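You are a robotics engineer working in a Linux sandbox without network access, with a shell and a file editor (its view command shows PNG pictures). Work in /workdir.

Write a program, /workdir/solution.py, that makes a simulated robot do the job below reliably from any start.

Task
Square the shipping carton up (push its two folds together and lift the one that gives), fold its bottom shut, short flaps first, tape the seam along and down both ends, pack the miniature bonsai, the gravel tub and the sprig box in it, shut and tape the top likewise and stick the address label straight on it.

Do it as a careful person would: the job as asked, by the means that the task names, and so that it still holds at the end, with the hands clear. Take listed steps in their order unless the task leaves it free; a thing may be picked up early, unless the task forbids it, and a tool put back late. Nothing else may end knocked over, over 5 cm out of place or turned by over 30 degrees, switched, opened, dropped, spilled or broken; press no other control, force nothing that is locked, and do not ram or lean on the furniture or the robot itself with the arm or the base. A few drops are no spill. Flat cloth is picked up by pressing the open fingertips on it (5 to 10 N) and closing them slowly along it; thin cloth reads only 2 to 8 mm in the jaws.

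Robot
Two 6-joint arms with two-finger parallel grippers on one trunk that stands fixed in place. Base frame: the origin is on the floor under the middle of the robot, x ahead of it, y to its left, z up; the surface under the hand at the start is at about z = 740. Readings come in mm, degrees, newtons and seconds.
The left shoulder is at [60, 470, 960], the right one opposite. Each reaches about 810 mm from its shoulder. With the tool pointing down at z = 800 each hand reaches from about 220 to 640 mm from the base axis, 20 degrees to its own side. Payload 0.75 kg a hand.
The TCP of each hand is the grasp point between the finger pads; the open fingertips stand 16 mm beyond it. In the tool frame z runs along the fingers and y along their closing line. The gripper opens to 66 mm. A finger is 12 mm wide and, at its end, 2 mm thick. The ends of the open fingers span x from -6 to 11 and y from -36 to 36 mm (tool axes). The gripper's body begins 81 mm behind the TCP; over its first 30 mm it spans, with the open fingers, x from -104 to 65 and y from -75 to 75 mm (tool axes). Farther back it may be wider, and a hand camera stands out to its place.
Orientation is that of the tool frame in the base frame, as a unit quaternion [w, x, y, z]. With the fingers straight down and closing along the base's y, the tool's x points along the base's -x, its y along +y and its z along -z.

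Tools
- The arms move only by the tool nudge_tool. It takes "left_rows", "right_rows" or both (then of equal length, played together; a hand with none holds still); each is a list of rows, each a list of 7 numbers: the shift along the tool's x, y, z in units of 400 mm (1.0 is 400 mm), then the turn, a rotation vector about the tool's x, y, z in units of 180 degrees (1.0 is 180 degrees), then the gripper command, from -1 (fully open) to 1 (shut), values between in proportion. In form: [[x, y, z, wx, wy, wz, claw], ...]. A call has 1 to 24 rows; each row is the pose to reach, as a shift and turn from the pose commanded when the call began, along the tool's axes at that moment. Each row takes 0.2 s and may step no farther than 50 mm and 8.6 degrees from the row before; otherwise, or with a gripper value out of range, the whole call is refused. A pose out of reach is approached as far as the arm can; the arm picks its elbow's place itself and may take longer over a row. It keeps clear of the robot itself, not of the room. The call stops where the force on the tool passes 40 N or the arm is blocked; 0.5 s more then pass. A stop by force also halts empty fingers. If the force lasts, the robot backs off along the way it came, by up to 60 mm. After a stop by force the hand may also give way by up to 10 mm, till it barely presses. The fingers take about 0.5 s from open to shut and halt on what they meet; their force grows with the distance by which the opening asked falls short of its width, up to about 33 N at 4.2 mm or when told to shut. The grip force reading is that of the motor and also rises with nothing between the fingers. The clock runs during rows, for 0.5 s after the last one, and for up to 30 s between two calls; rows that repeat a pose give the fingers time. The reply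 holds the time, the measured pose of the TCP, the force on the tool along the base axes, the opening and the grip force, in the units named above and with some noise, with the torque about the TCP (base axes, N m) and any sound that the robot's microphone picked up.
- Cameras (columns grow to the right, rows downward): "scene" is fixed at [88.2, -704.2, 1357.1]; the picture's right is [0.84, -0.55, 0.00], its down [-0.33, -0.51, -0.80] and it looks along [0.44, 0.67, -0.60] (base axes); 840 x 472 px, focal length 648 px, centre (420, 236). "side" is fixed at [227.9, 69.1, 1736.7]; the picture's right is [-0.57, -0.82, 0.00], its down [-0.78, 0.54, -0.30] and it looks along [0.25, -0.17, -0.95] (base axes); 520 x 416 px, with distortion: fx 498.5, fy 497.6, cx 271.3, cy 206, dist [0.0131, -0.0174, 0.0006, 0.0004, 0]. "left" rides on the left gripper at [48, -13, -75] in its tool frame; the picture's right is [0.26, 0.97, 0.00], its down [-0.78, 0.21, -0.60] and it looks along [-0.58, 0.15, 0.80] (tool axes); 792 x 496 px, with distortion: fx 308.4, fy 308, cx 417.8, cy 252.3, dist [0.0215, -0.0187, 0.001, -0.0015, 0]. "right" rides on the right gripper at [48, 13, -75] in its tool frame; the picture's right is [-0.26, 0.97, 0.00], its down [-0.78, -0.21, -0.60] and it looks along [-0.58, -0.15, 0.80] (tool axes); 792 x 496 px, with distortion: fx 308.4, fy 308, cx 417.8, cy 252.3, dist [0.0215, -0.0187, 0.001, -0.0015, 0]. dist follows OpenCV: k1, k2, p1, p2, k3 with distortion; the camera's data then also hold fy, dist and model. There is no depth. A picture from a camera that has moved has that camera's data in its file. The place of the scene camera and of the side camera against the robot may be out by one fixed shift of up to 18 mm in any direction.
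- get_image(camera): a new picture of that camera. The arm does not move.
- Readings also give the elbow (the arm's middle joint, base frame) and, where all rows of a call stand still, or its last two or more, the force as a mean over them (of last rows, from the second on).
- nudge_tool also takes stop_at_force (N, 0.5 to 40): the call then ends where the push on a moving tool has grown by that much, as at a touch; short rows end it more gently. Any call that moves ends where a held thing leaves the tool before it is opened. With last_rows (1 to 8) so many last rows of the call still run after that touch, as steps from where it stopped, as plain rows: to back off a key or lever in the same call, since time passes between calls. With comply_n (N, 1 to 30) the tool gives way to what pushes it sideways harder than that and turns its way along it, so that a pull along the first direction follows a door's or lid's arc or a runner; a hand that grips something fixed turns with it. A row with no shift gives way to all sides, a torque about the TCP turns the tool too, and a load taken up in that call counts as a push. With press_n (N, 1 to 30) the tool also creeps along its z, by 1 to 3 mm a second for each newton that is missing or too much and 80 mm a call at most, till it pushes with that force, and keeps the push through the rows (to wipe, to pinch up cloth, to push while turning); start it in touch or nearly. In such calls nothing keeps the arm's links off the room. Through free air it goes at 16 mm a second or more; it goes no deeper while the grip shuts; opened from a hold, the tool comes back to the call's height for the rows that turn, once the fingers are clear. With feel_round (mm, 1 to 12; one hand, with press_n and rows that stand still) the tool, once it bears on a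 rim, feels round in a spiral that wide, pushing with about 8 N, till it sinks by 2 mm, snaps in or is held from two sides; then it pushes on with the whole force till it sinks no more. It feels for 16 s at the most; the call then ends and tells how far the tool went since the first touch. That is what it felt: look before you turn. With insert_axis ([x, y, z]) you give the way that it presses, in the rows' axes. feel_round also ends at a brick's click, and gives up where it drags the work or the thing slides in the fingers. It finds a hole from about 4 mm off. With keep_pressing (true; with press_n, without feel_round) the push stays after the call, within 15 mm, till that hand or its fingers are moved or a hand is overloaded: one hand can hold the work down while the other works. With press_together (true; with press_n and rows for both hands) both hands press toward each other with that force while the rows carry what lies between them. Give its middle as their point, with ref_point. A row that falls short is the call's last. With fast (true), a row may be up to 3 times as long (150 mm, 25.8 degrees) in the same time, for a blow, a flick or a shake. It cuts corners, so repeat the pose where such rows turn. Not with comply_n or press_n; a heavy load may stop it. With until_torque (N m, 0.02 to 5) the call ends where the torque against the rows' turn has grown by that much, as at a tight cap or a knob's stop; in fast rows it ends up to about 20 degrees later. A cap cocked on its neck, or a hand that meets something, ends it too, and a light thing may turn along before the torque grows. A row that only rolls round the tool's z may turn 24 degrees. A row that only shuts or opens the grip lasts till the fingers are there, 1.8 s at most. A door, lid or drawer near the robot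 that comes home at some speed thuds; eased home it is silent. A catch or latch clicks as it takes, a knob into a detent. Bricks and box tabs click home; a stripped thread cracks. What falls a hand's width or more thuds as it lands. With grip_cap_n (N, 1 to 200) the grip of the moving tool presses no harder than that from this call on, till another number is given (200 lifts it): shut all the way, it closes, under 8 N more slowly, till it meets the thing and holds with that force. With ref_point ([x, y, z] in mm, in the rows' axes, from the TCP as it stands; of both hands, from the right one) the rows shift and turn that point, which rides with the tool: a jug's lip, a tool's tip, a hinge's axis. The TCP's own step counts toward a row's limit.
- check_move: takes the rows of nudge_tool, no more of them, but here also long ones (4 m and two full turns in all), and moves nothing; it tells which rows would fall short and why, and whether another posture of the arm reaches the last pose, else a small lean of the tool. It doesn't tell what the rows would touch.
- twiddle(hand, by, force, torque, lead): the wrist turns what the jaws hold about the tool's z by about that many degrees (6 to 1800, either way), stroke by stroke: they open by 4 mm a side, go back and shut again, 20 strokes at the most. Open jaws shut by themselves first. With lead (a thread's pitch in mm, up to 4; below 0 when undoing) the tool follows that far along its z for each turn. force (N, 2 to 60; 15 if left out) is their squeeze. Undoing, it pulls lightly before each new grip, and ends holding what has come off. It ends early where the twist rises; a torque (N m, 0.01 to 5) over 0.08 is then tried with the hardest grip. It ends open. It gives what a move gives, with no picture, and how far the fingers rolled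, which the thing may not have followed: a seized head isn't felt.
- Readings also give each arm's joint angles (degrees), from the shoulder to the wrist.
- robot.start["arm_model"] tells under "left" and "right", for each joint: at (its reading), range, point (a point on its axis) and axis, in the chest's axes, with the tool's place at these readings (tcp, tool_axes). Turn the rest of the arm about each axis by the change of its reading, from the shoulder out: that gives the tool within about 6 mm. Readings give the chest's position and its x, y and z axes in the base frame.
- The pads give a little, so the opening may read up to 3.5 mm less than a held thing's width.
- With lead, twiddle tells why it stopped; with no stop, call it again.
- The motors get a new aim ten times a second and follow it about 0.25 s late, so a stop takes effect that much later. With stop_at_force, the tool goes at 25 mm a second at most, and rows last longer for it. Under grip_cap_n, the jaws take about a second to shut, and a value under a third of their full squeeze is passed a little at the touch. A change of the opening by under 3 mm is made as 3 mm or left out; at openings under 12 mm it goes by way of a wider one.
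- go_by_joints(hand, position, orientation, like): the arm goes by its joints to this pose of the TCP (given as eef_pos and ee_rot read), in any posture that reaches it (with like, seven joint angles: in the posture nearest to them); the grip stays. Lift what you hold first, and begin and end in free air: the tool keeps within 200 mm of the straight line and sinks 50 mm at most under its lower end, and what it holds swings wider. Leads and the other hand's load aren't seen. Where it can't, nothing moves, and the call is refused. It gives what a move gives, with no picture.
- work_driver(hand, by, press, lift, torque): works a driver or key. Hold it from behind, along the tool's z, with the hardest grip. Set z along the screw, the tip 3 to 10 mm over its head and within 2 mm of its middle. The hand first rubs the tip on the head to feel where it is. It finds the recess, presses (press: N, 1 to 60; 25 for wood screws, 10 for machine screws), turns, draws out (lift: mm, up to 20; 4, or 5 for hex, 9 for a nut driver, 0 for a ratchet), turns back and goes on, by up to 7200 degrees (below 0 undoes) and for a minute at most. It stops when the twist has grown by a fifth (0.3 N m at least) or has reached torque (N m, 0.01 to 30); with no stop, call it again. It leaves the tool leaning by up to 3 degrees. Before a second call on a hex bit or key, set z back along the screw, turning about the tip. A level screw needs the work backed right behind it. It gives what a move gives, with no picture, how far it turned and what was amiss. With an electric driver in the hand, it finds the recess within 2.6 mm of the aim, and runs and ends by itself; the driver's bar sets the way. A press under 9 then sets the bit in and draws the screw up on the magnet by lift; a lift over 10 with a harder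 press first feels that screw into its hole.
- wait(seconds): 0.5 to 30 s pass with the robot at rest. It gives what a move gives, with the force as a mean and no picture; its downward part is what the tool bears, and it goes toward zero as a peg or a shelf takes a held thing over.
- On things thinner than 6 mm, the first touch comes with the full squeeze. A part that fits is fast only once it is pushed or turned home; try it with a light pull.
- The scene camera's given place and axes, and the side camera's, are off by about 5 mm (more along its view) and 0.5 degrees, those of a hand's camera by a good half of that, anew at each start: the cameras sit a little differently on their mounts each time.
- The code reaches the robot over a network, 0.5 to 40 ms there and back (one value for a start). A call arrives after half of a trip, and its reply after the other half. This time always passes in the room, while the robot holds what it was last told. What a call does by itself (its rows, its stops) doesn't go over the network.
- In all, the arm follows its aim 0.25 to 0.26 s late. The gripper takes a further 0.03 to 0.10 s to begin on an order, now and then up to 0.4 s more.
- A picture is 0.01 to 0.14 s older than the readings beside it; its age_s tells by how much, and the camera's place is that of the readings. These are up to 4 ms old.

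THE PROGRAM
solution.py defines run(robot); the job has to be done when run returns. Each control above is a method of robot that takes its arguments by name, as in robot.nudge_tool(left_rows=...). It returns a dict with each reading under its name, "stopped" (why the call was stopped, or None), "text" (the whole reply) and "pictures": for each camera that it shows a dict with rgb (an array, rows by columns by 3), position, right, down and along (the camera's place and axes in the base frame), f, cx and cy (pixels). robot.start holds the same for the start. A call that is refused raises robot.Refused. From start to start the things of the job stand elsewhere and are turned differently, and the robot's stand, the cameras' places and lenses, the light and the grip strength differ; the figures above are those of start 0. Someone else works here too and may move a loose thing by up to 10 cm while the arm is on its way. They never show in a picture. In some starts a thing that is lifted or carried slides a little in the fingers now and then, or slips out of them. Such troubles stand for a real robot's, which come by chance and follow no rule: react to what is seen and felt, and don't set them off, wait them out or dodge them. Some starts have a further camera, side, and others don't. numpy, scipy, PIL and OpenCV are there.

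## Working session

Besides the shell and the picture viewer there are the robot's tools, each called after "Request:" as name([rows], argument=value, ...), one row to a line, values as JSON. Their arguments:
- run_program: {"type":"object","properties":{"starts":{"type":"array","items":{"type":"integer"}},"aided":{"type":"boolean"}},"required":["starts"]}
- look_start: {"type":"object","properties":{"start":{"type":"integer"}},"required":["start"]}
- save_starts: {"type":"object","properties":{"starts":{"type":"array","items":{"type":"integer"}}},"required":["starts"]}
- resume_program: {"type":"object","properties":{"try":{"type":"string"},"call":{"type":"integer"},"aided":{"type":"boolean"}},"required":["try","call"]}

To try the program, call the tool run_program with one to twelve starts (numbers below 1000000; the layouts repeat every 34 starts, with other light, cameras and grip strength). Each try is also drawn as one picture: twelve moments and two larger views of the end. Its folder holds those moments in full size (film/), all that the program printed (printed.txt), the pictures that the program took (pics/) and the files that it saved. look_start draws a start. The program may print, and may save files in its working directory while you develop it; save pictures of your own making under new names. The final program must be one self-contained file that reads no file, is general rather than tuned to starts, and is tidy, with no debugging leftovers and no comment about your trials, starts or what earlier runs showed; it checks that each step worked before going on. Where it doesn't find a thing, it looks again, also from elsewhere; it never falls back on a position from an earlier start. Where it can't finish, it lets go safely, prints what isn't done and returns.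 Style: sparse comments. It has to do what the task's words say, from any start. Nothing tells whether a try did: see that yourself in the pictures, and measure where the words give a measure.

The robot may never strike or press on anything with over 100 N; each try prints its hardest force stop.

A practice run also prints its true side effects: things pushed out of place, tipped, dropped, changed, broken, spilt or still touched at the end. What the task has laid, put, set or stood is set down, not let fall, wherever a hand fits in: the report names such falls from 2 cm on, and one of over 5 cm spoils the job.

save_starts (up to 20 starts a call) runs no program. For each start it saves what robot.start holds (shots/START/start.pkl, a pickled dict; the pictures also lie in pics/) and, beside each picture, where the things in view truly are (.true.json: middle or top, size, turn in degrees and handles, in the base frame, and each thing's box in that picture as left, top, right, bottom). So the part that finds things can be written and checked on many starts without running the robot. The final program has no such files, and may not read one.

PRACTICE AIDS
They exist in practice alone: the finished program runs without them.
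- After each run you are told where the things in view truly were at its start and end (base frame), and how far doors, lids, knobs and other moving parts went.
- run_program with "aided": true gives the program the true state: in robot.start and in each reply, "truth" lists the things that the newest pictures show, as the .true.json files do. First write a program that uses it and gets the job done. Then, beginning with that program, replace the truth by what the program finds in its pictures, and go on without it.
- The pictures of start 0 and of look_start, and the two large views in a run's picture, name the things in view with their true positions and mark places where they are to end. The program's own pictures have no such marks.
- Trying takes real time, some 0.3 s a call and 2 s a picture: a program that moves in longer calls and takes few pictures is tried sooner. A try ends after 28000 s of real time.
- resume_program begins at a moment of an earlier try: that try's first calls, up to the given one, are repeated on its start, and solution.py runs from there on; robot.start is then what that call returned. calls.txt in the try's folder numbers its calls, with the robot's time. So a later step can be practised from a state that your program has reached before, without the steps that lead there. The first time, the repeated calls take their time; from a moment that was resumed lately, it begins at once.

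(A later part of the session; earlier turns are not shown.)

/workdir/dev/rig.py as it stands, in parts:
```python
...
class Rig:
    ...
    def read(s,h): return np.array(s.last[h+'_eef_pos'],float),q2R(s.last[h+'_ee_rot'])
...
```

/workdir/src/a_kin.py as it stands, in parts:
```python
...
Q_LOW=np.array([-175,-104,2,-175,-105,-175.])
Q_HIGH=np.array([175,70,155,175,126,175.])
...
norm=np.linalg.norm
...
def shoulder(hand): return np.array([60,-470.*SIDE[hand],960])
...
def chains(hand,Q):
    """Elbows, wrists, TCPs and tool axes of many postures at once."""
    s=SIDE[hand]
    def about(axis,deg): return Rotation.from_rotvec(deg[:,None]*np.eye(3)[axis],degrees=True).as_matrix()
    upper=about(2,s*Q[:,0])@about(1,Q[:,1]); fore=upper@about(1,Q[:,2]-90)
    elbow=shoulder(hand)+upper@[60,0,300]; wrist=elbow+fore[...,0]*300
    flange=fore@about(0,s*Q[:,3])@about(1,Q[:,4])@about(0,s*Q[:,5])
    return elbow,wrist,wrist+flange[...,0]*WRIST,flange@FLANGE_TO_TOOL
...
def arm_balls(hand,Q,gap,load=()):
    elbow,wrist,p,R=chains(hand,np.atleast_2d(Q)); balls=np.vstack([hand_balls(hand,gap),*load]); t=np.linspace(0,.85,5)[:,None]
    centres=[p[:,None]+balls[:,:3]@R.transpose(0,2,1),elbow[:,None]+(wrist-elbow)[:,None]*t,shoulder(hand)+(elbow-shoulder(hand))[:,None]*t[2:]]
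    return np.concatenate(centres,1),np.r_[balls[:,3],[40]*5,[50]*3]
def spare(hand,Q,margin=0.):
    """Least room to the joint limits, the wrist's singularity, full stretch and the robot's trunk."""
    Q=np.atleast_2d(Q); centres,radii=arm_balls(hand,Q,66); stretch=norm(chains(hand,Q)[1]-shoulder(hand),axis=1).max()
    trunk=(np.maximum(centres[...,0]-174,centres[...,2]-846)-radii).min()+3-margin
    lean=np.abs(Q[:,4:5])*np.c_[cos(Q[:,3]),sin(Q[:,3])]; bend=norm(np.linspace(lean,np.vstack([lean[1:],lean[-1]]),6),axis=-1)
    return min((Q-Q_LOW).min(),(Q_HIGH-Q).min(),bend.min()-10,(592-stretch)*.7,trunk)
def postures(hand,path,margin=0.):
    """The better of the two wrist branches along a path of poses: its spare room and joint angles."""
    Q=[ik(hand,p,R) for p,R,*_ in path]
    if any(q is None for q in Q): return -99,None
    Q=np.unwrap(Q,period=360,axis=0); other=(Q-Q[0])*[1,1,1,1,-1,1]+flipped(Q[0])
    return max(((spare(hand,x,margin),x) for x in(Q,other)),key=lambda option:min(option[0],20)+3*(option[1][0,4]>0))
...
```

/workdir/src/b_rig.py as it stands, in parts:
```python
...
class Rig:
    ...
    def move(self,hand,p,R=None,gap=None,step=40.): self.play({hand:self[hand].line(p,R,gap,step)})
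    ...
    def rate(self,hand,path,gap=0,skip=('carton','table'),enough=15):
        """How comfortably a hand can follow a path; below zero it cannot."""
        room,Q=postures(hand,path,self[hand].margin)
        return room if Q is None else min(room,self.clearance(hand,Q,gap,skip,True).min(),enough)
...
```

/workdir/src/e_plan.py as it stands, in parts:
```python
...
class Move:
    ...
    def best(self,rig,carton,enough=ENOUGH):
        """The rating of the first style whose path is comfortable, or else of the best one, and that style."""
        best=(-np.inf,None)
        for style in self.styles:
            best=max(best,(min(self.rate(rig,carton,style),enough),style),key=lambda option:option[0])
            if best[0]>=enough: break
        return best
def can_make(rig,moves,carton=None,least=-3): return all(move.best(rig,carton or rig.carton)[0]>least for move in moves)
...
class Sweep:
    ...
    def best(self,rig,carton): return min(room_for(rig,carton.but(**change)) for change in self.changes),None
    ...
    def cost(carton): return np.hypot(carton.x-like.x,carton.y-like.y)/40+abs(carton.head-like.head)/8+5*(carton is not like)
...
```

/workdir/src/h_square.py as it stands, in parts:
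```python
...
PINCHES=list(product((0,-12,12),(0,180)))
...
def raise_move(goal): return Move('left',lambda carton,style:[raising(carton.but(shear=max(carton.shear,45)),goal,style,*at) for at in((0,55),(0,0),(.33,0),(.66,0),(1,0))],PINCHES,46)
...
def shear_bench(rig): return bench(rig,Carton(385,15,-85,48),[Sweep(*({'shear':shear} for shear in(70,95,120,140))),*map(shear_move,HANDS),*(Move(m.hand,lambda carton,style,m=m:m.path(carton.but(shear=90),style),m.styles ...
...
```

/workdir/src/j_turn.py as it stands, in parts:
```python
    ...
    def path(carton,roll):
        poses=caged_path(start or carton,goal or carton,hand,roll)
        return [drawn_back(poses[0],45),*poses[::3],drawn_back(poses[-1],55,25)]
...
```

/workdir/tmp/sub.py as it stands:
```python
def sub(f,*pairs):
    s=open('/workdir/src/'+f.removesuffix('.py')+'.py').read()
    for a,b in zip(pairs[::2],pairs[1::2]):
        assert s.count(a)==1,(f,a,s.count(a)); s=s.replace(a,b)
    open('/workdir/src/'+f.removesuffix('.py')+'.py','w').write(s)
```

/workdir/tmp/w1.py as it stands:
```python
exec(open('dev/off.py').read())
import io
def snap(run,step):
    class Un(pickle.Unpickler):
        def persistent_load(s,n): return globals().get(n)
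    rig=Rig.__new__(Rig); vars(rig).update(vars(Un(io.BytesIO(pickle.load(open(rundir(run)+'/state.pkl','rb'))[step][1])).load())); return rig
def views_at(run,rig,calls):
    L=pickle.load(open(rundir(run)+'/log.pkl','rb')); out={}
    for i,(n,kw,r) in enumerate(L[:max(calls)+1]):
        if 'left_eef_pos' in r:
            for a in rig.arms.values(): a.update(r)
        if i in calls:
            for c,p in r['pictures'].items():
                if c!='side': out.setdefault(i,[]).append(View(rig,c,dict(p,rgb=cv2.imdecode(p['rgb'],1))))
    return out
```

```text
truly, at the start (base frame, mm): shipping carton middle [409.0, -143.0, 742.0], turned -81.0 degrees; miniature bonsai middle [468.0, 251.0, 783.0], turned 105.0 degrees; shipping carton inside top [360.0, -150.0, 818.0], turned -81.0 degrees; gravel tub middle [618.0, 220.0, 771.0], turned 66.0 degrees; sprig box middle [481.0, 154.0, 757.0], turned -13.0 degrees; address label middle [660.0, 108.0, 815.0], turned -91.0 degrees; shipping carton left bottom flap middle [315.0, -122.0, 748.0], turned to 0.0 degrees (shut 90.0, open 0.0); shipping carton front bottom flap middle [316.0, -157.0, 742.0], turned to 0.0 degrees (shut 90.0, open 0.0); shipping carton left wall middle [404.0, -108.0, 748.0], turned to 2.0 degrees (shut 90.0, open 0.0); shipping carton left top flap middle [493.0, -95.0, 748.0], turned to 0.0 degrees (shut 90.0, open 0.0); shipping carton back bottom flap middle [339.0, -305.0, 751.0], turned to 0.0 degrees (shut 90.0, open 0.0); shipping carton front top flap middle [502.0, -129.0, 742.0], turned to 0.0 degrees (shut 90.0, open 0.0); shipping carton back wall middle [432.0, -291.0, 751.0], turned to 178.0 degrees (shut 90.0, open 0.0); shipping carton right bottom flap middle [348.0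, -339.0, 744.0], turned to -0.0 degrees (shut 90.0, open 0.0); shipping carton right wall middle [437.0, -326.0, 744.0], turned to 2.0 degrees (shut 90.0, open 0.0); shipping carton back top flap middle [524.0, -277.0, 751.0], turned to 0.0 degrees (shut 90.0, open 0.0)
truly, at the end (base frame, mm): shipping carton middle [437.0, -146.0, 797.0], turned -48.0 degrees; miniature bonsai middle [390.0, -204.0, 786.0], turned -92.0 degrees; shipping carton inside top [380.0, -197.0, 748.0], turned -48.0 degrees; gravel tub middle [435.0, -255.0, 778.0], turned 154.0 degrees; sprig box middle [340.0, -151.0, 765.0], turned -50.0 degrees; address label middle [363.0, -211.0, 855.0], turned -139.0 degrees; shipping carton back top flap middle [352.0, -224.0, 853.0], turned to 90.3 degrees (shut 90.0, open 0.0); shipping carton right top flap middle [430.0, -252.0, 849.0], turned to 90.0 degrees (shut 90.0, open 0.0); shipping carton back wall middle [324.0, -250.0, 797.0], turned to 90.5 degrees (shut 90.0, open 0.0); shipping carton right wall middle [455.0, -281.0, 797.0], turned to 89.5 degrees (shut 90.0, open 0.0); shipping carton front top flap middle [409.0, -171.0, 853.0], turned to 90.2 degrees (shut 90.0, open 0.0); shipping carton left top flap middle [331.0, -143.0, 849.0], turned to 90.0 degrees (shut 90.0, open 0.0); red tape gun middle [513.0, -494.0, 769.0], turned -1.0 degrees; shipping carton back bottom flap middle [352.0, -224.0, 742.0], turned to 90.0 degrees (shut 90.0, open 0.0); shipping carton left wall middle [305.0, -115.0, 797.0], turned to 89.5 degrees (shut 90.0, open 0.0); shipping carton front bottom flap middle [409.0, -171.0, 742.0], turned to 90.0 degrees (shut 90.0, open 0.0)
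truly, parts that move: shipping carton left bottom flap turns from 90 (shut) to 0 (open) degrees: 0 at the start, 0 to 141.5 on the way, 89.7 at the end; shipping carton front bottom flap turns from 90 (shut) to 0 (open) degrees: 0 at the start, -4.5 to 90.3 on the way, 90 at the end; shipping carton left wall turns from 90 (shut) to 0 (open) degrees: 2 at the start, 2 to 133.9 on the way, 89.5 at the end; shipping carton left top flap turns from 90 (shut) to 0 (open) degrees: 0 at the start, 0 to 141.3 on the way, 90 at the end; shipping carton back bottom flap turns from 90 (shut) to 0 (open) degrees: 0 at the start, -5.5 to 90.3 on the way, 90 at the end; shipping carton front top flap turns from 90 (shut) to 0 (open) degrees: 0 at the start, -44.7 to 90.3 on the way, 90.2 at the end; shipping carton back wall turns from 90 (shut) to 0 (open) degrees: 178 at the start, 46.1 to 178 on the way, 90.5 at the end; shipping carton right bottom flap turns from 90 (shut) to 0 (open) degrees: -0 at the start, -2.1 to 141.3 on the way, 89.7 at the end

start 107: the program ran to its end; ended at 1277 s after 1110 calls; force stops 0; side effects: none; picture: runs/122_start107/film.png
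truly, at the start (base frame, mm): miniature bonsai middle [454.0, 189.0, 783.0], turned 51.0 degrees; shipping carton inside top [448.0, -153.0, 818.0], turned -99.0 degrees; gravel tub middle [326.0, 97.0, 771.0], turned 68.0 degrees; sprig box middle [446.0, 62.0, 757.0], turned 128.0 degrees; address label middle [578.0, 71.0, 815.0], turned -73.0 degrees; shipping carton back bottom flap middle [381.0, -294.0, 751.0], turned to 0.0 degrees (shut 90.0, open 0.0); shipping carton front bottom flap middle [405.0, -146.0, 742.0], turned to 0.0 degrees (shut 90.0, open 0.0); shipping carton left bottom flap middle [414.0, -112.0, 748.0], turned to 0.0 degrees (shut 90.0, open 0.0); shipping carton right bottom flap middle [379.0, -329.0, 744.0], turned to -0.0 degrees (shut 90.0, open 0.0); shipping carton back wall middle [473.0, -309.0, 751.0], turned to 178.0 degrees (shut 90.0, open 0.0); shipping carton left wall middle [503.0, -126.0, 748.0], turned to 2.0 degrees (shut 90.0, open 0.0); label feeder middle [603.0, 79.0, 777.0], turned -73.0 degrees; shipping carton right wall middle [468.0, -344.0, 744.0], turned to 2.0 degrees (shut 90.0, open 0.0); shipping carton back top flap middle [566.0, -324.0, 751.0], turned to 0.0 degrees (shut 90.0, open 0.0); shipping carton front top flap middle [590.0, -176.0, 742.0], turned to 0.0 degrees (shut 90.0, open 0.0); shipping carton left top flap middle [592.0, -141.0, 748.0], turned to 0.0 degrees (shut 90.0, open 0.0)
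truly, at the end (base frame, mm): shipping carton middle [431.0, -117.0, 797.0], turned -48.0 degrees; miniature bonsai middle [384.0, -177.0, 788.0], turned -133.0 degrees; shipping carton inside top [373.0, -168.0, 748.0], turned -48.0 degrees; gravel tub middle [427.0, -227.0, 778.0], turned -178.0 degrees; sprig box middle [337.0, -124.0, 765.0], turned 131.0 degrees; address label middle [363.0, -178.0, 855.0], turned -137.0 degrees; shipping carton right top flap middle [422.0, -224.0, 849.0], turned to 89.9 degrees (shut 90.0, open 0.0); shipping carton back top flap middle [345.0, -195.0, 853.0], turned to 90.2 degrees (shut 90.0, open 0.0); shipping carton back wall middle [317.0, -220.0, 797.0], turned to 90.6 degrees (shut 90.0, open 0.0); shipping carton right wall middle [448.0, -252.0, 797.0], turned to 89.4 degrees (shut 90.0, open 0.0); red tape gun middle [446.0, -510.0, 769.0], turned -1.0 degrees; shipping carton front top flap middle [402.0, -142.0, 853.0], turned to 90.2 degrees (shut 90.0, open 0.0); shipping carton left top flap middle [325.0, -113.0, 849.0], turned to 89.9 degrees (shut 90.0, open 0.0); shipping carton back bottom flap middle [345.0, -195.0, 742.0], turned to 90.0 degrees (shut 90.0, open 0.0); shipping carton left wall middle [299.0, -85.0, 797.0], turned to 89.4 degrees (shut 90.0, open 0.0); shipping carton front bottom flap middle [402.0, -142.0, 742.0], turned to 90.0 degrees (shut 90.0, open 0.0)
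truly, parts that move: shipping carton back bottom flap turns from 90 (shut) to 0 (open) degrees: 0 at the start, -7.4 to 90.3 on the way, 90 at the end; shipping carton front bottom flap turns from 90 (shut) to 0 (open) degrees: 0 at the start, -1.8 to 90.3 on the way, 90 at the end; shipping carton left bottom flap turns from 90 (shut) to 0 (open) degrees: 0 at the start, 0 to 141.2 on the way, 89.7 at the end; shipping carton right bottom flap turns from 90 (shut) to 0 (open) degrees: -0 at the start, -1.7 to 121.7 on the way, 89.7 at the end; shipping carton back wall turns from 90 (shut) to 0 (open) degrees: 178 at the start, 45 to 178 on the way, 90.6 at the end; shipping carton left wall turns from 90 (shut) to 0 (open) degrees: 2 at the start, 2 to 135 on the way, 89.4 at the end; shipping carton right wall turns from 90 (shut) to 0 (open) degrees: 2 at the start, 2 to 135 on the way, 89.4 at the end; shipping carton back top flap turns from 90 (shut) to 0 (open) degrees: 0 at the start, -45.3 to 90.3 on the way, 90.2 at the end

start 108: the program ran to its end; ended at 495 s after 291 calls; force stops 0; side effects: none; picture: runs/122_start108/film.png
truly, at the start (base frame, mm): shipping carton middle [355.0, -157.0, 742.0], turned -102.0 degrees; miniature bonsai middle [377.0, 239.0, 783.0], turned -178.0 degrees; shipping carton inside top [307.0, -147.0, 818.0], turned -102.0 degrees; gravel tub middle [410.0, 136.0, 771.0], turned -123.0 degrees; sprig box middle [400.0, 27.0, 757.0], turned 110.0 degrees; address label middle [513.0, 216.0, 815.0], turned -109.0 degrees; shipping carton left wall middle [362.0, -123.0, 748.0], turned to 2.0 degrees (shut 90.0, open 0.0); shipping carton left bottom flap middle [274.0, -105.0, 748.0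], turned to 0.0 degrees (shut 90.0, open 0.0); shipping carton front bottom flap middle [263.0, -138.0, 742.0], turned to 0.0 degrees (shut 90.0, open 0.0); label feeder middle [537.0, 207.0, 777.0], turned -109.0 degrees; shipping carton back wall middle [324.0, -304.0, 751.0], turned to 178.0 degrees (shut 90.0, open 0.0); shipping carton left top flap middle [450.0, -142.0, 748.0], turned to 0.0 degrees (shut 90.0, open 0.0); shipping carton back bottom flap middle [233.0, -285.0, 751.0], turned to 0.0 degrees (shut 90.0, open 0.0); shipping carton front top flap middle [447.0, -177.0, 742.0], turned to 0.0 degrees (shut 90.0, open 0.0); shipping carton back top flap middle [416.0, -323.0, 751.0], turned to 0.0 degrees (shut 90.0, open 0.0); leaflet middle [713.0, -123.0, 873.0], turned -86.0 degrees
truly, at the end (base frame, mm): shipping carton middle [433.0, -111.0, 742.0], turned -102.0 degrees; miniature bonsai middle [402.0, 313.0, 783.0], turned -166.0 degrees; shipping carton inside top [385.0, -101.0, 818.0], turned -102.0 degrees; gravel tub middle [524.0, 365.0, 771.0], turned -92.0 degrees; sprig box middle [272.0, 312.0, 757.0], turned 126.0 degrees; address label middle [513.0, 216.0, 815.0], turned -109.0 degrees; shipping carton right wall middle [400.0, -263.0, 804.0], turned to 54.4 degrees (shut 90.0, open 0.0); shipping carton right bottom flap middle [313.0, -243.0, 804.0], turned to 1.2 degrees (shut 90.0, open 0.0); shipping carton back wall middle [415.0, -197.0, 867.0], turned to 125.6 degrees (shut 90.0, open 0.0); shipping carton back bottom flap middle [323.0, -177.0, 868.0], turned to -1.0 degrees (shut 90.0, open 0.0); shipping carton back top flap middle [506.0, -217.0, 867.0], turned to 0.0 degrees (shut 90.0, open 0.0); red tape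 gun middle [468.0, -507.0, 769.0], turned 19.0 degrees; label feeder middle [537.0, 207.0, 777.0], turned -109.0 degrees; shipping carton front bottom flap middle [342.0, -91.0, 743.0], turned to 1.2 degrees (shut 90.0, open 0.0)
truly, parts that move: shipping carton left wall turns from 90 (shut) to 0 (open) degrees: 2 at the start, 2 to 106 on the way, 54.4 at the end; shipping carton left bottom flap turns from 90 (shut) to 0 (open) degrees: 0 at the start, 0 to 0.5 on the way, 0.5 at the end; shipping carton front bottom flap turns from 90 (shut) to 0 (open) degrees: 0 at the start, -2 to 1.2 on the way, 1.2 at the end; shipping carton back wall turns from 90 (shut) to 0 (open) degrees: 178 at the start, 74 to 178 on the way, 125.6 at the end; shipping carton left top flap turns from 90 (shut) to 0 (open) degrees: 0 at the start, 0 to 0 on the way, 0 at the end; shipping carton back bottom flap turns from 90 (shut) to 0 (open) degrees: 0 at the start, -1 to 0.5 on the way, -1 at the end; shipping carton front top flap turns from 90 (shut) to 0 (open) degrees: 0 at the start, 0 to 0.2 on the way, 0.2 at the end; shipping carton back top flap turns from 90 (shut) to 0 (open) degrees: 0 at the start, 0 to 0 on the way, 0 at the end

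start 109: the program ran to its end; ended at 1347 s after 1168 calls; force stops 0; side effects: none; picture: runs/122_start109/film.png
truly, at the start (base frame, mm): shipping carton middle [450.0, -55.0, 742.0], turned -90.0 degrees; miniature bonsai middle [456.0, 315.0, 783.0], turned -162.0 degrees; shipping carton inside top [400.0, -55.0, 818.0], turned -90.0 degrees; gravel tub middle [312.0, 283.0, 771.0], turned 174.0 degrees; sprig box middle [315.0, 152.0, 757.0], turned -12.0 degrees; address label middle [555.0, 220.0, 815.0], turned -90.0 degrees; shipping carton left bottom flap middle [360.0, -20.0, 748.0], turned to 0.0 degrees (shut 90.0, open 0.0); shipping carton front bottom flap middle [356.0, -55.0, 742.0], turned to 0.0 degrees (shut 90.0, open 0.0); shipping carton back bottom flap middle [356.0, -205.0, 751.0], turned to 0.0 degrees (shut 90.0, open 0.0); label feeder middle [581.0, 220.0, 777.0], turned -90.0 degrees; shipping carton right bottom flap middle [360.0, -240.0, 744.0], turned to -0.0 degrees (shut 90.0, open 0.0); shipping carton left wall middle [450.0, -20.0, 748.0], turned to 2.0 degrees (shut 90.0, open 0.0); shipping carton back wall middle [450.0, -205.0, 751.0], turned to 178.0 degrees (shut 90.0, open 0.0); shipping carton right wall middle [450.0, -240.0, 744.0], turned to 2.0 degrees (shut 90.0, open 0.0); shipping carton left top flap middle [540.0, -20.0, 748.0], turned to 0.0 degrees (shut 90.0, open 0.0); shipping carton front top flap middle [544.0, -55.0, 742.0], turned to 0.0 degrees (shut 90.0, open 0.0)
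truly, at the end (base frame, mm): shipping carton middle [431.0, -126.0, 797.0], turned -51.0 degrees; miniature bonsai middle [381.0, -184.0, 788.0], turned -9.0 degrees; shipping carton inside top [371.0, -175.0, 748.0], turned -51.0 degrees; gravel tub middle [423.0, -237.0, 778.0], turned -13.0 degrees; sprig box middle [331.0, -127.0, 765.0], turned -53.0 degrees; address label middle [353.0, -185.0, 855.0], turned -141.0 degrees; shipping carton right top flap middle [418.0, -233.0, 849.0], turned to 90.0 degrees (shut 90.0, open 0.0); shipping carton back top flap middle [342.0, -200.0, 853.0], turned to 90.3 degrees (shut 90.0, open 0.0); shipping carton back wall middle [312.0, -224.0, 797.0], turned to 90.5 degrees (shut 90.0, open 0.0); shipping carton right wall middle [442.0, -262.0, 797.0], turned to 89.5 degrees (shut 90.0, open 0.0); red tape gun middle [469.0, -458.0, 769.0], turned 10.0 degrees; shipping carton front top flap middle [401.0, -151.0, 853.0], turned to 90.2 degrees (shut 90.0, open 0.0); shipping carton left top flap middle [325.0, -118.0, 849.0], turned to 90.0 degrees (shut 90.0, open 0.0); shipping carton back bottom flap middle [342.0, -200.0, 742.0], turned to 90.0 degrees (shut 90.0, open 0.0); shipping carton front bottom flap middle [401.0, -151.0, 742.0], turned to 90.0 degrees (shut 90.0, open 0.0); label feeder middle [581.0, 220.0, 777.0], turned -90.0 degrees
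truly, parts that move: shipping carton left bottom flap turns from 90 (shut) to 0 (open) degrees: 0 at the start, 0 to 141.4 on the way, 89.7 at the end; shipping carton front bottom flap turns from 90 (shut) to 0 (open) degrees: 0 at the start, -3.2 to 90.3 on the way, 90 at the end; shipping carton back bottom flap turns from 90 (shut) to 0 (open) degrees: 0 at the start, -6.3 to 90.3 on the way, 90 at the end; shipping carton right bottom flap turns from 90 (shut) to 0 (open) degrees: -0 at the start, -0.1 to 141.1 on the way, 89.7 at the end; shipping carton left wall turns from 90 (shut) to 0 (open) degrees: 2 at the start, 2 to 135 on the way, 89.5 at the end; shipping carton back wall turns from 90 (shut) to 0 (open) degrees: 178 at the start, 45 to 178 on the way, 90.5 at the end; shipping carton right wall turns from 90 (shut) to 0 (open) degrees: 2 at the start, 2 to 135 on the way, 89.5 at the end; shipping carton left top flap turns from 90 (shut) to 0 (open) degrees: 0 at the start, 0 to 141.2 on the way, 90 at the end
```

```bash
cd /workdir; ./out 122 'Trouble|^[a-z_]+:[0-9]|review|Not done|right gun' 150 | awk '!s[$0]++' | head -60; ./out 122_start108 '.' 150 | awk '/== 2/,0' | head -70
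```

```text
# runs/122_start100
# runs/122_start101
Trouble in the step "tape the top": stopped in row 6 (right hand): the held thing left the tool; the commanded pose is now the measured one
tape:1483 take_gun:1185 move:224 play:207 check:217
875 review <380,-171,-50.2 s90.4B 90,90,54,54> 93 |T 382,-168 y-51 t90 kt52 ft53 lt88 lw90 rt87
# runs/122_start102
Trouble in the step "pack the items": stopped in row 7 (left hand): the held thing left the tool; the commanded pose is now the measured one
pack_all:1414 pack:1404 move:224 play:207 check:217
849 review <346,57,-100.1 s91.4B 0.9,0.2,-21,-20> 98 |T 347,54 y-100 t90 kt-20 ft-20 lw89
# runs/122_start103
# runs/122_start104
# runs/122_start105
Trouble in the step "pack the items": stopped in row 5 (left hand): the held thing left the tool; the commanded pose is now the measured one
690 review <345,55,-100.4 s92.1B -0.9,-1.4,-21,-21> 96 |T 348,51 y-101 t90 kt-21 ft-20 lw88
# runs/122_start106
# runs/122_start107
# runs/122_start108
Trouble in the step "stand it up": the left hand cannot reach [274. -69. 879.]
stand_up:1127 approach:766 go:761 travel:284
216 review <431,-112,-102.3 s54.9L 0,0,0,0> 89 |T 433,-111 y-102 t0 kb-1 fb1 rb1
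Trouble in the step "stand it up": the left hand cannot reach [273. -69. 880.]
238 review <431,-112,-102.3 s54.8L 0,0,0,0> 90 |T 433,-111 y-102 t0 kb-1 fb1 rb1
Trouble in the step "stand it up": the left hand cannot reach [274. -69. 880.]
260 review <431,-111,-102.3 s54.8L 0,0,0,0> 90 |T 433,-111 y-102 t0 kb-1 fb1 rb1
282 review <431,-111,-102.2 s54.7L 0,0,0,0> 89 |T 433,-111 y-102 t0 kb-1 fb1 rb1
Not done: stand it up, square it, fold the bottom flaps, tape the bottom, put the tape gun back, turn the carton over, spread the top flaps, pack the 
# runs/122_start109
Trouble in the step "tape the bottom": the carton has slid out of reach
tape:1482
389 review <371,-176,-58.5 s87.1 89,90,51,50> 88 |T 366,-182 y-59 t90 kb50 fb50 ft2 lb89 lw87 rb89
# runs/122_start124
# runs/122_start128
Trouble in the step "pack the items": stopped in row 8 (left hand): the held thing left the tool; the commanded pose is now the measured one
647 review <362,38,-94.5 s91.2B 0.7,-0.7,-19.7,-20> 95 |T 371,36 y-95 t90 kt-20 ft-20 lw89
== 2 open the carton #99
99 station <385,15,-85.0 s48.0 0,0,0,0> 77 9.7,10,10,10,10,10,10,10,10
99 station <435,-125,-105.0 s2.0L 0,0,0,0> 8.6 2,-2.4,2.1,10,10
103 track 3 <352,-157,-101.8 s1.8L 0,0,0,0> 100 0.8 |T 355,-157 y-102 t0 
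103 shove right 180,52,-1.5 False,95,0 <365,-107,-103.4 s1.8L 0,0,0,0>
109 track 3 <365,-109,-103.7 s1.9L 0,0,0,0> 98 0.9 |T 368,-109 y-104 t0 
109 station <435,-110,-105.0 s1.9L 0,0,0,0> 10.3 4,-2.4,1.4,10,10
114 track 3 <367,-108,-103.7 s2.1L 0,0,0,0> 99 1.1 |T 368,-109 y-104 t0 lw2
114 shove right 90,66,-1.3 False,110,0 <433,-125,-104.9 s2.1L 0,0,0,0>
123 track 3 <427,-116,-101.2 s2.1L 0,0,0,0> 100 1.3 |T 429,-116 y-101 t0 lw2
125 track 4 <427,-116,-101.1 s1.7L 0,0,0,0> 97 0.7 |T 429,-116 y-101 t0 lw2
125 station <427,-116,-101.1 s1.7L 0,0,0,0> 19.1 -1,-7.3,6,10,10
125 station <427,-116,-101.1 s1.7L 0,0,0,0> 19.1 -1,-7.3,6,10,10
131 track 3 <426,-115,-101.4 s1.6L 0,0,0,0> 96 0.4 |T 429,-116 y-101 t0 lw2
137 floor left=-0.6 right=-3.8 l:2.2,-1.3,6.5 r:-0.3,-0.9,3.3
143 in l:-2.5,-2,2.2
144 pin 5.2
145 pin 3.5
147 slide -2 3.3,3.6,0.2
148 under r:4.8,-9.9,2.6
150 lifted l:0.1,-4.7,6.9 r:-1.6,-3,-2.1 |T 433,-107 y-103 t1 fb-2 lw19 rb2
159 track 3 <433,-103,-102.7 s5.8L 0,0,0,0> 96 0.4 |T 435,-103 y-103 t0 kb-1 lw6 rb1
167 track 3 <432,-103,-102.4 s6.0L 0,0,0,0> 88 0.5 |T 435,-103 y-103 t0 kb-1 lw6 rb1
175 7 l:0,0,1.3 r:0.6,1.6,0.9 |T 432,-101 y-102 t0 kb-1 lw6 rb1
177 10 l:-2.3,-1.7,1.3 r:-1.5,-0.1,-0.5 |T 430,-103 y-102 t0 kb-1 lw9 rb1
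179 15 l:-2.5,-1.4,1.3 r:1.6,-0.9,0.6 |T 431,-103 y-101 t0 kb-1 lw14 rb1
181 25 l:-1.8,-1.6,1.3 r:2.1,-1.9,1.2 |T 432,-103 y-101 t0 kb-1 lw24 rb1
183 45 l:-1.4,-1.3,1.3 r:3.3,-3.4,3.6 |T 432,-102 y-101 t0 kb-1 lw44 rb1
185 70 l:-0.9,-0.5,1.3 r:3.5,-0.8,7.9 |T 433,-102 y-101 t0 kb-1 lw70 rb1
187 98 l:-0.7,-0.7,1.3 r:5.2,-4.3,3.2 |T 434,-117 y-99 t1 kb-1 lw104 rb1
193 track 3 <431,-111,-102.6 s54.3L 0,0,0,0> 92 1 |T 433,-111 y-102 t0 kb-1 fb1 lw54 rb1
== 3 stand it up #193
193 station <385,15,-85.0 s48.0 0,0,0,0> 77 9.7,10,10,10,10,10,10,10,10
Trouble in the step "stand it up": the left hand cannot reach [274. -69. 879.]
stand_up:1127 approach:766 go:761 travel:284
216 review <431,-112,-102.3 s54.9L 0,0,0,0> 89 |T 433,-111 y-102 t0 kb-1 fb1 rb1
216 station <385,15,-85.0 s48.0 0,0,0,0> 77 9.7,10,10,10,10,10,10,10,10
Trouble in the step "stand it up": the left hand cannot reach [273. -69. 880.]
stand_up:1127 approach:766 go:761 travel:284
238 review <431,-112,-102.3 s54.8L 0,0,0,0> 90 |T 433,-111 y-102 t0 kb-1 fb1 rb1
238 station <385,15,-85.0 s48.0 0,0,0,0> 77 9.7,10,10,10,10,10,10,10,10
Trouble in the step "stand it up": the left hand cannot reach [274. -69. 880.]
stand_up:1127 approach:766 go:761 travel:284
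260 review <431,-111,-102.3 s54.8L 0,0,0,0> 90 |T 433,-111 y-102 t0 kb-1 fb1 rb1
260 station <385,15,-85.0 s48.0 0,0,0,0> 77 9.7,10,10,10,10,10,10,10,10
Trouble in the step "stand it up": the left hand cannot reach [274. -69. 880.]
stand_up:1127 approach:766 go:761 travel:284
282 review <431,-111,-102.2 s54.7L 0,0,0,0> 89 |T 433,-111 y-102 t0 kb-1 fb1 rb1
282 station <385,15,-85.0 s48.0 0,0,0,0> 77 9.7,10,10,10,10,10,10,10,10
Trouble in the step "stand it up": the left hand cannot reach [274. -69. 880.]
stand_up:1127 approach:766 go:761 travel:284
Not done: stand it up, square it, fold the bottom flaps, tape the bottom, put the tape gun back, turn the carton over, spread the top flaps, pack the 
end 291 495.1
```

```bash
cd /workdir && cat > tmp/t3.py <<'E'
exec(open('/workdir/tmp/w1.py').read())
def why(hand,path):
    room,Q=postures(hand,path)
    if Q is None: return 'none'
    centres,radii=arm_balls(hand,Q,66); stretch=norm(chains(hand,Q)[1]-shoulder(hand),axis=1)
    trunk=(np.maximum(centres[...,0]-174,centres[...,2]-846)-radii).min(1)+3
    return f'room {room:.1f} low {(Q-Q_LOW).min(0).round()} high {(Q_HIGH-Q).min(0).round()} q5 {Q[:,4].round()} str {((592-stretch)*.7).round()} trunk {trunk.round()}'
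if __name__=='__main__':
    rig=snap('122_start108',3); goal=shear_bench(rig); m=raise_move(goal); print(rig.places['leaflet'],rig.edge)
    for st in list(m.styles)+[(24,0),(24,180),(-24,0),(-24,180)]: print(st,round(m.rate(rig,rig.carton,st),1),why('left',m.path(rig.carton,st)))
E
python3 tmp/t3.py; grep -h "stand it up" -A2 runs/*_start{6,40}/out.txt | cut -c1-150 | head; grep -h -B3 "floor left" runs/*_start{6,40}/out.txt | grep station | cut -c1-150
```

```text
[ 712.9 -123.   -86.5] [  0. 198.]
(0, 0) -4.5 room -4.5 low [215. 124.  68.  33. 121. 119.] high [ 98.  26.  47. 145.  68. 107.] q5 [47. 42. 16. 38. 58.] str [133.  99.  92.  61.  46.] trunk [ -4.  13. 101. 164. 169.]
(0, 180) -35.2 room -35.2 low [215. 124.  68. 213.  47. 119.] high [ 98.  26.  47. -35. 142. 107.] q5 [-47. -42. -16. -38. -58.] str [133.  99.  92.  61.  46.] trunk [ 10.  16. 101. 164. 169.]
(-12, 0) -7.8 room -7.8 low [212. 123.  79.  31.  56.  77.] high [105.  28.  43. 163. 128.  67.] q5 [-45. -39.  -2. -29. -49.] str [144. 107. 103.  78.  66.] trunk [ 19.  13. 103. 162. 173.]
(-12, 180) -112.5 room -112.5 low [212. 123.  79.  31.  56. 257.] high [ 105.   28.   43.  163.  128. -113.] q5 [-45. -39.  -2. -29. -49.] str [144. 107. 103.  78.  66.] trunk [ 21.  21. 103. 162. 173.]
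(12, 0) -14.4 room -14.4 low [218. 129.  55.  55. 138. 130.] high [ 92.  23.  55. 158.  54. 120.] q5 [53. 48. 33. 53. 72.] str [111.  83.  74.  41.  23.] trunk [-14.   7. 103. 166. 160.]
(12, 180) -22.4 room -22.4 low [218. 129.  55. 235.  33. 130.] high [ 92.  23.  55. -22. 159. 120.] q5 [-53. -48. -33. -53. -72.] str [111.  83.  74.  41.  23.] trunk [ -9.  10. 103. 166. 160.]
(24, 0) -22.4 room -22.4 low [220. 136.  34.  72. 155. 136.] high [ 88.  19.  67. 167.  35. 132.] q5 [61. 56. 50. 70. 91.] str [82. 62. 52. 18.  0.] trunk [-22.   4. 105. 161. 143.]
(24, 180) -22.4 room -22.4 low [220. 136.  34. 252.  14. 136.] high [ 88.  19.  67. -13. 176. 132.] q5 [-61. -56. -50. -70. -91.] str [82. 62. 52. 18.  0.] trunk [-22.   7. 105. 161. 143.]
(-24, 0) 8.7 room 8.7 low [210. 123.  87.  66.  60.  94.] high [111.  28.  43. 190. 145.  89.] q5 [-45. -39. -19. -30. -45.] str [144. 106. 107.  89.  84.] trunk [ 25.  13. 103. 159. 174.]
(-24, 180) 8.7 room 8.7 low [210. 123.  87. 246. 124.  94.] high [111.  28.  43.  10.  81.  89.] q5 [45. 39. 19. 30. 45.] str [144. 106. 107.  89.  84.] trunk [ 34.  37. 103. 159. 174.]
== 3 stand it up #242
242 station <385,15,-85.0 s48.0 0,0,0,0> 77 10,10,10,10,10,10,10,10,10
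252 track 3 <479,-109,-87.8 s48.1L 0,0,0,0> 86 0.9 |T 479,-110 y-88 t0 kb-1 lw48 rb1
--
== 3 stand it up #199
199 station <385,15,-85.0 s48.0 0,0,0,0> 75 11.2,10,10,10,10,10,10,10,10
208 track 3 <474,-114,-88.7 s48.8L 0,0,0,0> 97 0.6 |T 474,-113 y-89 t0 kb-1 lw49 rb1
169 station <473,-115,-87.7 s2.1L 0,0,0,0> 0.9 10,6.6,10,10,5.8
120 station <472,-116,-89.2 s1.3L 0,0,0,0> -0.4 10,5.5,10,10,6
```

View /workdir/runs/122_start108/film/11_495s.png

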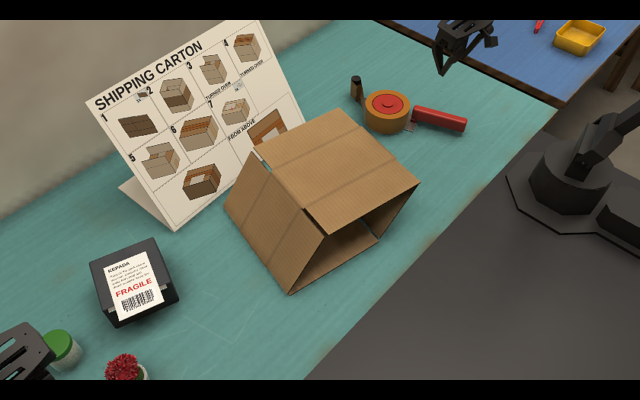

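```bash
cd /workdir/tmp && python3 - <<'E'
from sub import sub
sub('e_plan',"best=(-30,None); moves","best=(-75,None); moves","score=min(score,move.best(rig,carton)[0]-cost(carton))","rating=move.best(rig,carton)[0]; score=min(score,min(rating,3*rating)-cost(carton))")
sub('b_rig',"room,Q=postures(hand,[pose,*then]); gap=None if arm.held else gap\n        if room<-4:","Q=postures(hand,[pose,*then])[1]; gap=None if arm.held else gap\n        if Q is None or spare(hand,Q,-12)<-4:")
sub('h_square',"goal,style,*at) for at in((0,55),(0,0),(.33,0),(.66,0),(1,0))],PINCHES,46)","goal,style,*at) for at in((0,55),(0,0),(.33,0),(.66,0),(1,0))],[*PINCHES,(-22,0),(-22,180)],46)")
E
cd .. && ./bd && cat dev/dry3.py | head -60
```

```text
# Monte Carlo dry run from real surveys: python3 dev/dry3.py seed_from seed_to laststep [-v]
import sys
A=[a for a in sys.argv[1:] if a[0]!='-']; V='-v' in sys.argv; sys.argv=['x']+['-v']*V
exec(open('/workdir/dev/dry2.py').read())
class Un(pickle.Unpickler):
    def persistent_load(s,n): return globals().get(n)
if not os.path.exists('tmp/surveys.pkl'):
    S={}
    for d in sorted(glob.glob('runs/09[3-9]*')+glob.glob('runs/1*')):
        try: r=vars(Un(io.BytesIO(pickle.load(open(d+'/state.pkl','rb'))[1][1])).load())
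        except Exception: continue
        S[int(d.split('start')[1])%34]=(r['places'],vars(r['carton']),r['edge'],r['ground'])
    pickle.dump(S,open('tmp/surveys.pkl','wb')); print(sorted(S))
S=pickle.load(open('tmp/surveys.pkl','rb')); ALL=STEPS
def locate(rig,views,name,near=None): note(rig,name,near); return True
def survey(rig):
    places,c,rig.edge,rig.ground=S[START]; rng=np.random.default_rng(SEED)
    for hand in HANDS: rest(rig,hand) if rig.things.update(x=block(UP,0,((0,0,0),(1,1,1)))) is None else 0
    del rig.things['x']
    for n,p in places.items(): note(rig,n,p)
    expect(rig,Carton(0,0,0).but(**c))
    if SEED>=34:
        for _ in range(50):
            n=ITEMS[rng.integers(3)]; p=rig.places[n]+np.r_[level(rng.uniform(0,360))[:2]*rng.uniform(50,100),rng.uniform(-20,20)]; l,w,_=THINGS[n].bounds[0][1]
            pts=patch(-l,l,-w,w,5,12)@rz(p[2]).T+spot(p)
            if min(block_gap(t,pts).min() for k,t in rig.things.items() if k!=n)>10 and p[0]>rig.edge[1]+35 and p[1]<rig.ground[:,1].max()+10: note(rig,n,p); break
    DBG(rig.places,rig.carton)
STEPS=((ALL[0][0],survey),)+ALL[1:int(A[2])+1]
for SEED in range(int(A[0]),int(A[1])):
    START=SEED%34
    if START not in S: continue
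    m=Mock(shot(START)); t=time.time(); f=io.StringIO()
    try:
        with contextlib.redirect_stdout(sys.stdout if V else f): run(m)
        print(SEED,'ok',m.n,'cpu %.0f'%(time.time()-t),flush=True)
    except SystemExit: print(SEED,'FAIL',f.getvalue().strip()[-300:],'cpu %.0f'%(time.time()-t),flush=True)
```

```bash
cd /workdir/tmp && python3 - <<'E'
from sub import sub
sub('h_square',"if can_make(rig,moves,goal): break","if can_make(rig,moves,goal,0): break")
E
cd .. && ./bd && rm tmp/surveys.pkl && python3 dev/dry3.py 0 0 1 >/dev/null; (OMP_NUM_THREADS=1 timeout 560 python3 dev/dry3.py 0 17 4 -v > tmp/dA.txt 2>&1 &  OMP_NUM_THREADS=1 timeout 560 python3 dev/dry3.py 17 34 4 -v > tmp/dB.txt 2>&1; wait); cat tmp/dA.txt tmp/dB.txt | awk '/station.*s[0-9]\.[0-9]L/{s=$0} /shove/{n++; if(/True/)d++} /^[0-9]+ (ok|FAIL)/{print $0,"|",n,d+0,substr(s,1,110); n=0; d=0}'
```

```text
0 ok 117 cpu 11 | 2 0    station <465,-20,-100.0 s2.0L 0,0,0,0> 70 10,10,10,10,10
1 ok 107 cpu 15 | 2 0    station <480,-140,-95.0 s2.0L 0,0,0,0> 33 6.1,7.9,5.7,4.8,6.3
2 ok 100 cpu 10 | 1 0    station <495,-103,-90.0 s2.0L 0,0,0,0> 60 4.4,9.7,10,10,6.3
3 ok 112 cpu 20 | 3 0    station <465,-50,-100.0 s2.0L 0,0,0,0> 18.5 9.4,10,10,10,8.6
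4 ok 109 cpu 16 | 2 0    station <480,-50,-105.0 s2.0L 0,0,0,0> 13.9 9.9,9.6,10,10,10
5 ok 107 cpu 10 | 2 0    station <480,-125,-95.0 s2.0L 0,0,0,0> 28 6.6,6.2,9.8,10,6.3
6 ok 103 cpu 11 | 2 0    station <435,-125,-105.0 s2.0L 0,0,0,0> 8.6 2,2.1,10,10,6.2
7 ok 100 cpu 13 | 2 0    station <455,-64,-100.0 s2.0L 0,0,0,0> 27 7.1,10,10,10,5.3
8 ok 94 cpu 12 | 2 0    station <510,-125,-90.0 s2.0L 0,0,0,0> 65 8.1,10,10,10,8.1
9 ok 106 cpu 12 | 2 0    station <480,-125,-95.0 s2.0L 0,0,0,0> 14.3 6.6,10,9.8,10,6.3
10 ok 94 cpu 6 | 1 0    station <515,-92,-85.0 s2.0L 0,0,0,0> 9.6 10,10,10,10,9.4
11 ok 100 cpu 16 | 2 0    station <495,-35,-105.0 s2.0L 0,0,0,0> 7.4 10,10,10,5.2,10
12 ok 92 cpu 11 | 2 0    station <510,-80,-90.0 s2.0L 0,0,0,0> 11.2 8.7,10,9.9,10,9.4
13 ok 110 cpu 6 | 2 0    station <495,-50,-105.0 s2.0L 0,0,0,0> 17 9.5,10,10,10,10
14 ok 98 cpu 7 | 1 0    station <500,-102,-90.0 s2.0L 0,0,0,0> 14.3 9.2,10,7.1,10,8.5
15 ok 101 cpu 15 | 2 0    station <480,-80,-85.0 s2.0L 0,0,0,0> 12 8.7,9.1,10,10,6.3
16 ok 100 cpu 4 | 0 0    station <478,-195,-92.8 s2.0L 0,0,0,0> 8.7 2.9,10,4,10,1
17 ok 96 cpu 11 | 2 0    station <519,-95,-90.0 s2.0L 0,0,0,0> 23 7.5,10,10,10,9.4
18 ok 91 cpu 9 | 2 0    station <510,-80,-90.0 s2.0L 0,0,0,0> 48 8.7,10,9.9,10,9.4
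19 ok 108 cpu 16 | 2 0    station <465,-50,-100.0 s2.0L 0,0,0,0> 22 9.4,10,10,10,8.6
20 ok 118 cpu 7 | 2 0    station <465,-20,-100.0 s2.0L 0,0,0,0> 10.8 10,10,10,10,10
21 ok 88 cpu 8 | 1 0    station <464,-71,-100.0 s2.0L 0,0,0,0> 61 7.6,10,10,10,7.2
22 ok 104 cpu 12 | 1 0    station <438,-137,-101.5 s2.0L 0,0,0,0> 48 0.7,8.6,7.2,-0.3,10
23 ok 119 cpu 9 | 2 0    station <465,-20,-100.0 s2.0L 0,0,0,0> 28 10,10,10,10,10
24 ok 94 cpu 12 | 2 0    station <480,-95,-95.0 s2.0L 0,0,0,0> 18 7.2,7.7,10,10,6.3
25 ok 106 cpu 14 | 2 0    station <457,-63,-100.0 s2.0L 0,0,0,0> 37 7.1,10,10,10,5.8
26 ok 95 cpu 20 | 2 0    station <480,-200,-100.0 s2.0L 0,0,0,0> 16.2 2.2,10,2,10,2.4
27 ok 117 cpu 26 | 2 0    station <435,-201,-90.0 s2.0L 0,0,0,0> 59 5.9,-2.2,10,10,-2.4
28 ok 98 cpu 8 | 2 0    station <480,-155,-95.0 s2.0L 0,0,0,0> 17.8 5.9,10,8,10,6.3
29 ok 109 cpu 12 | 2 0    station <465,-65,-100.0 s2.0L 0,0,0,0> 29 8.1,10,10,10,7.6
30 ok 89 cpu 32 | 1 0    station <504,-94,-75.0 s2.0L 0,0,0,0> -7.3 9.7,5,2.1,3.9,10
31 ok 108 cpu 6 | 2 0    station <480,-50,-105.0 s2.0L 0,0,0,0> 25 9.9,9.6,10,10,10
32 ok 93 cpu 45 | 2 1    station <480,-110,-85.0 s2.0L 0,0,0,0> 13.1 8,10,9,10,6.3
33 ok 94 cpu 16 | 2 0    station <479,-65,-90.0 s2.0L 0,0,0,0> 36 6,10,9.6,10,6.3
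```

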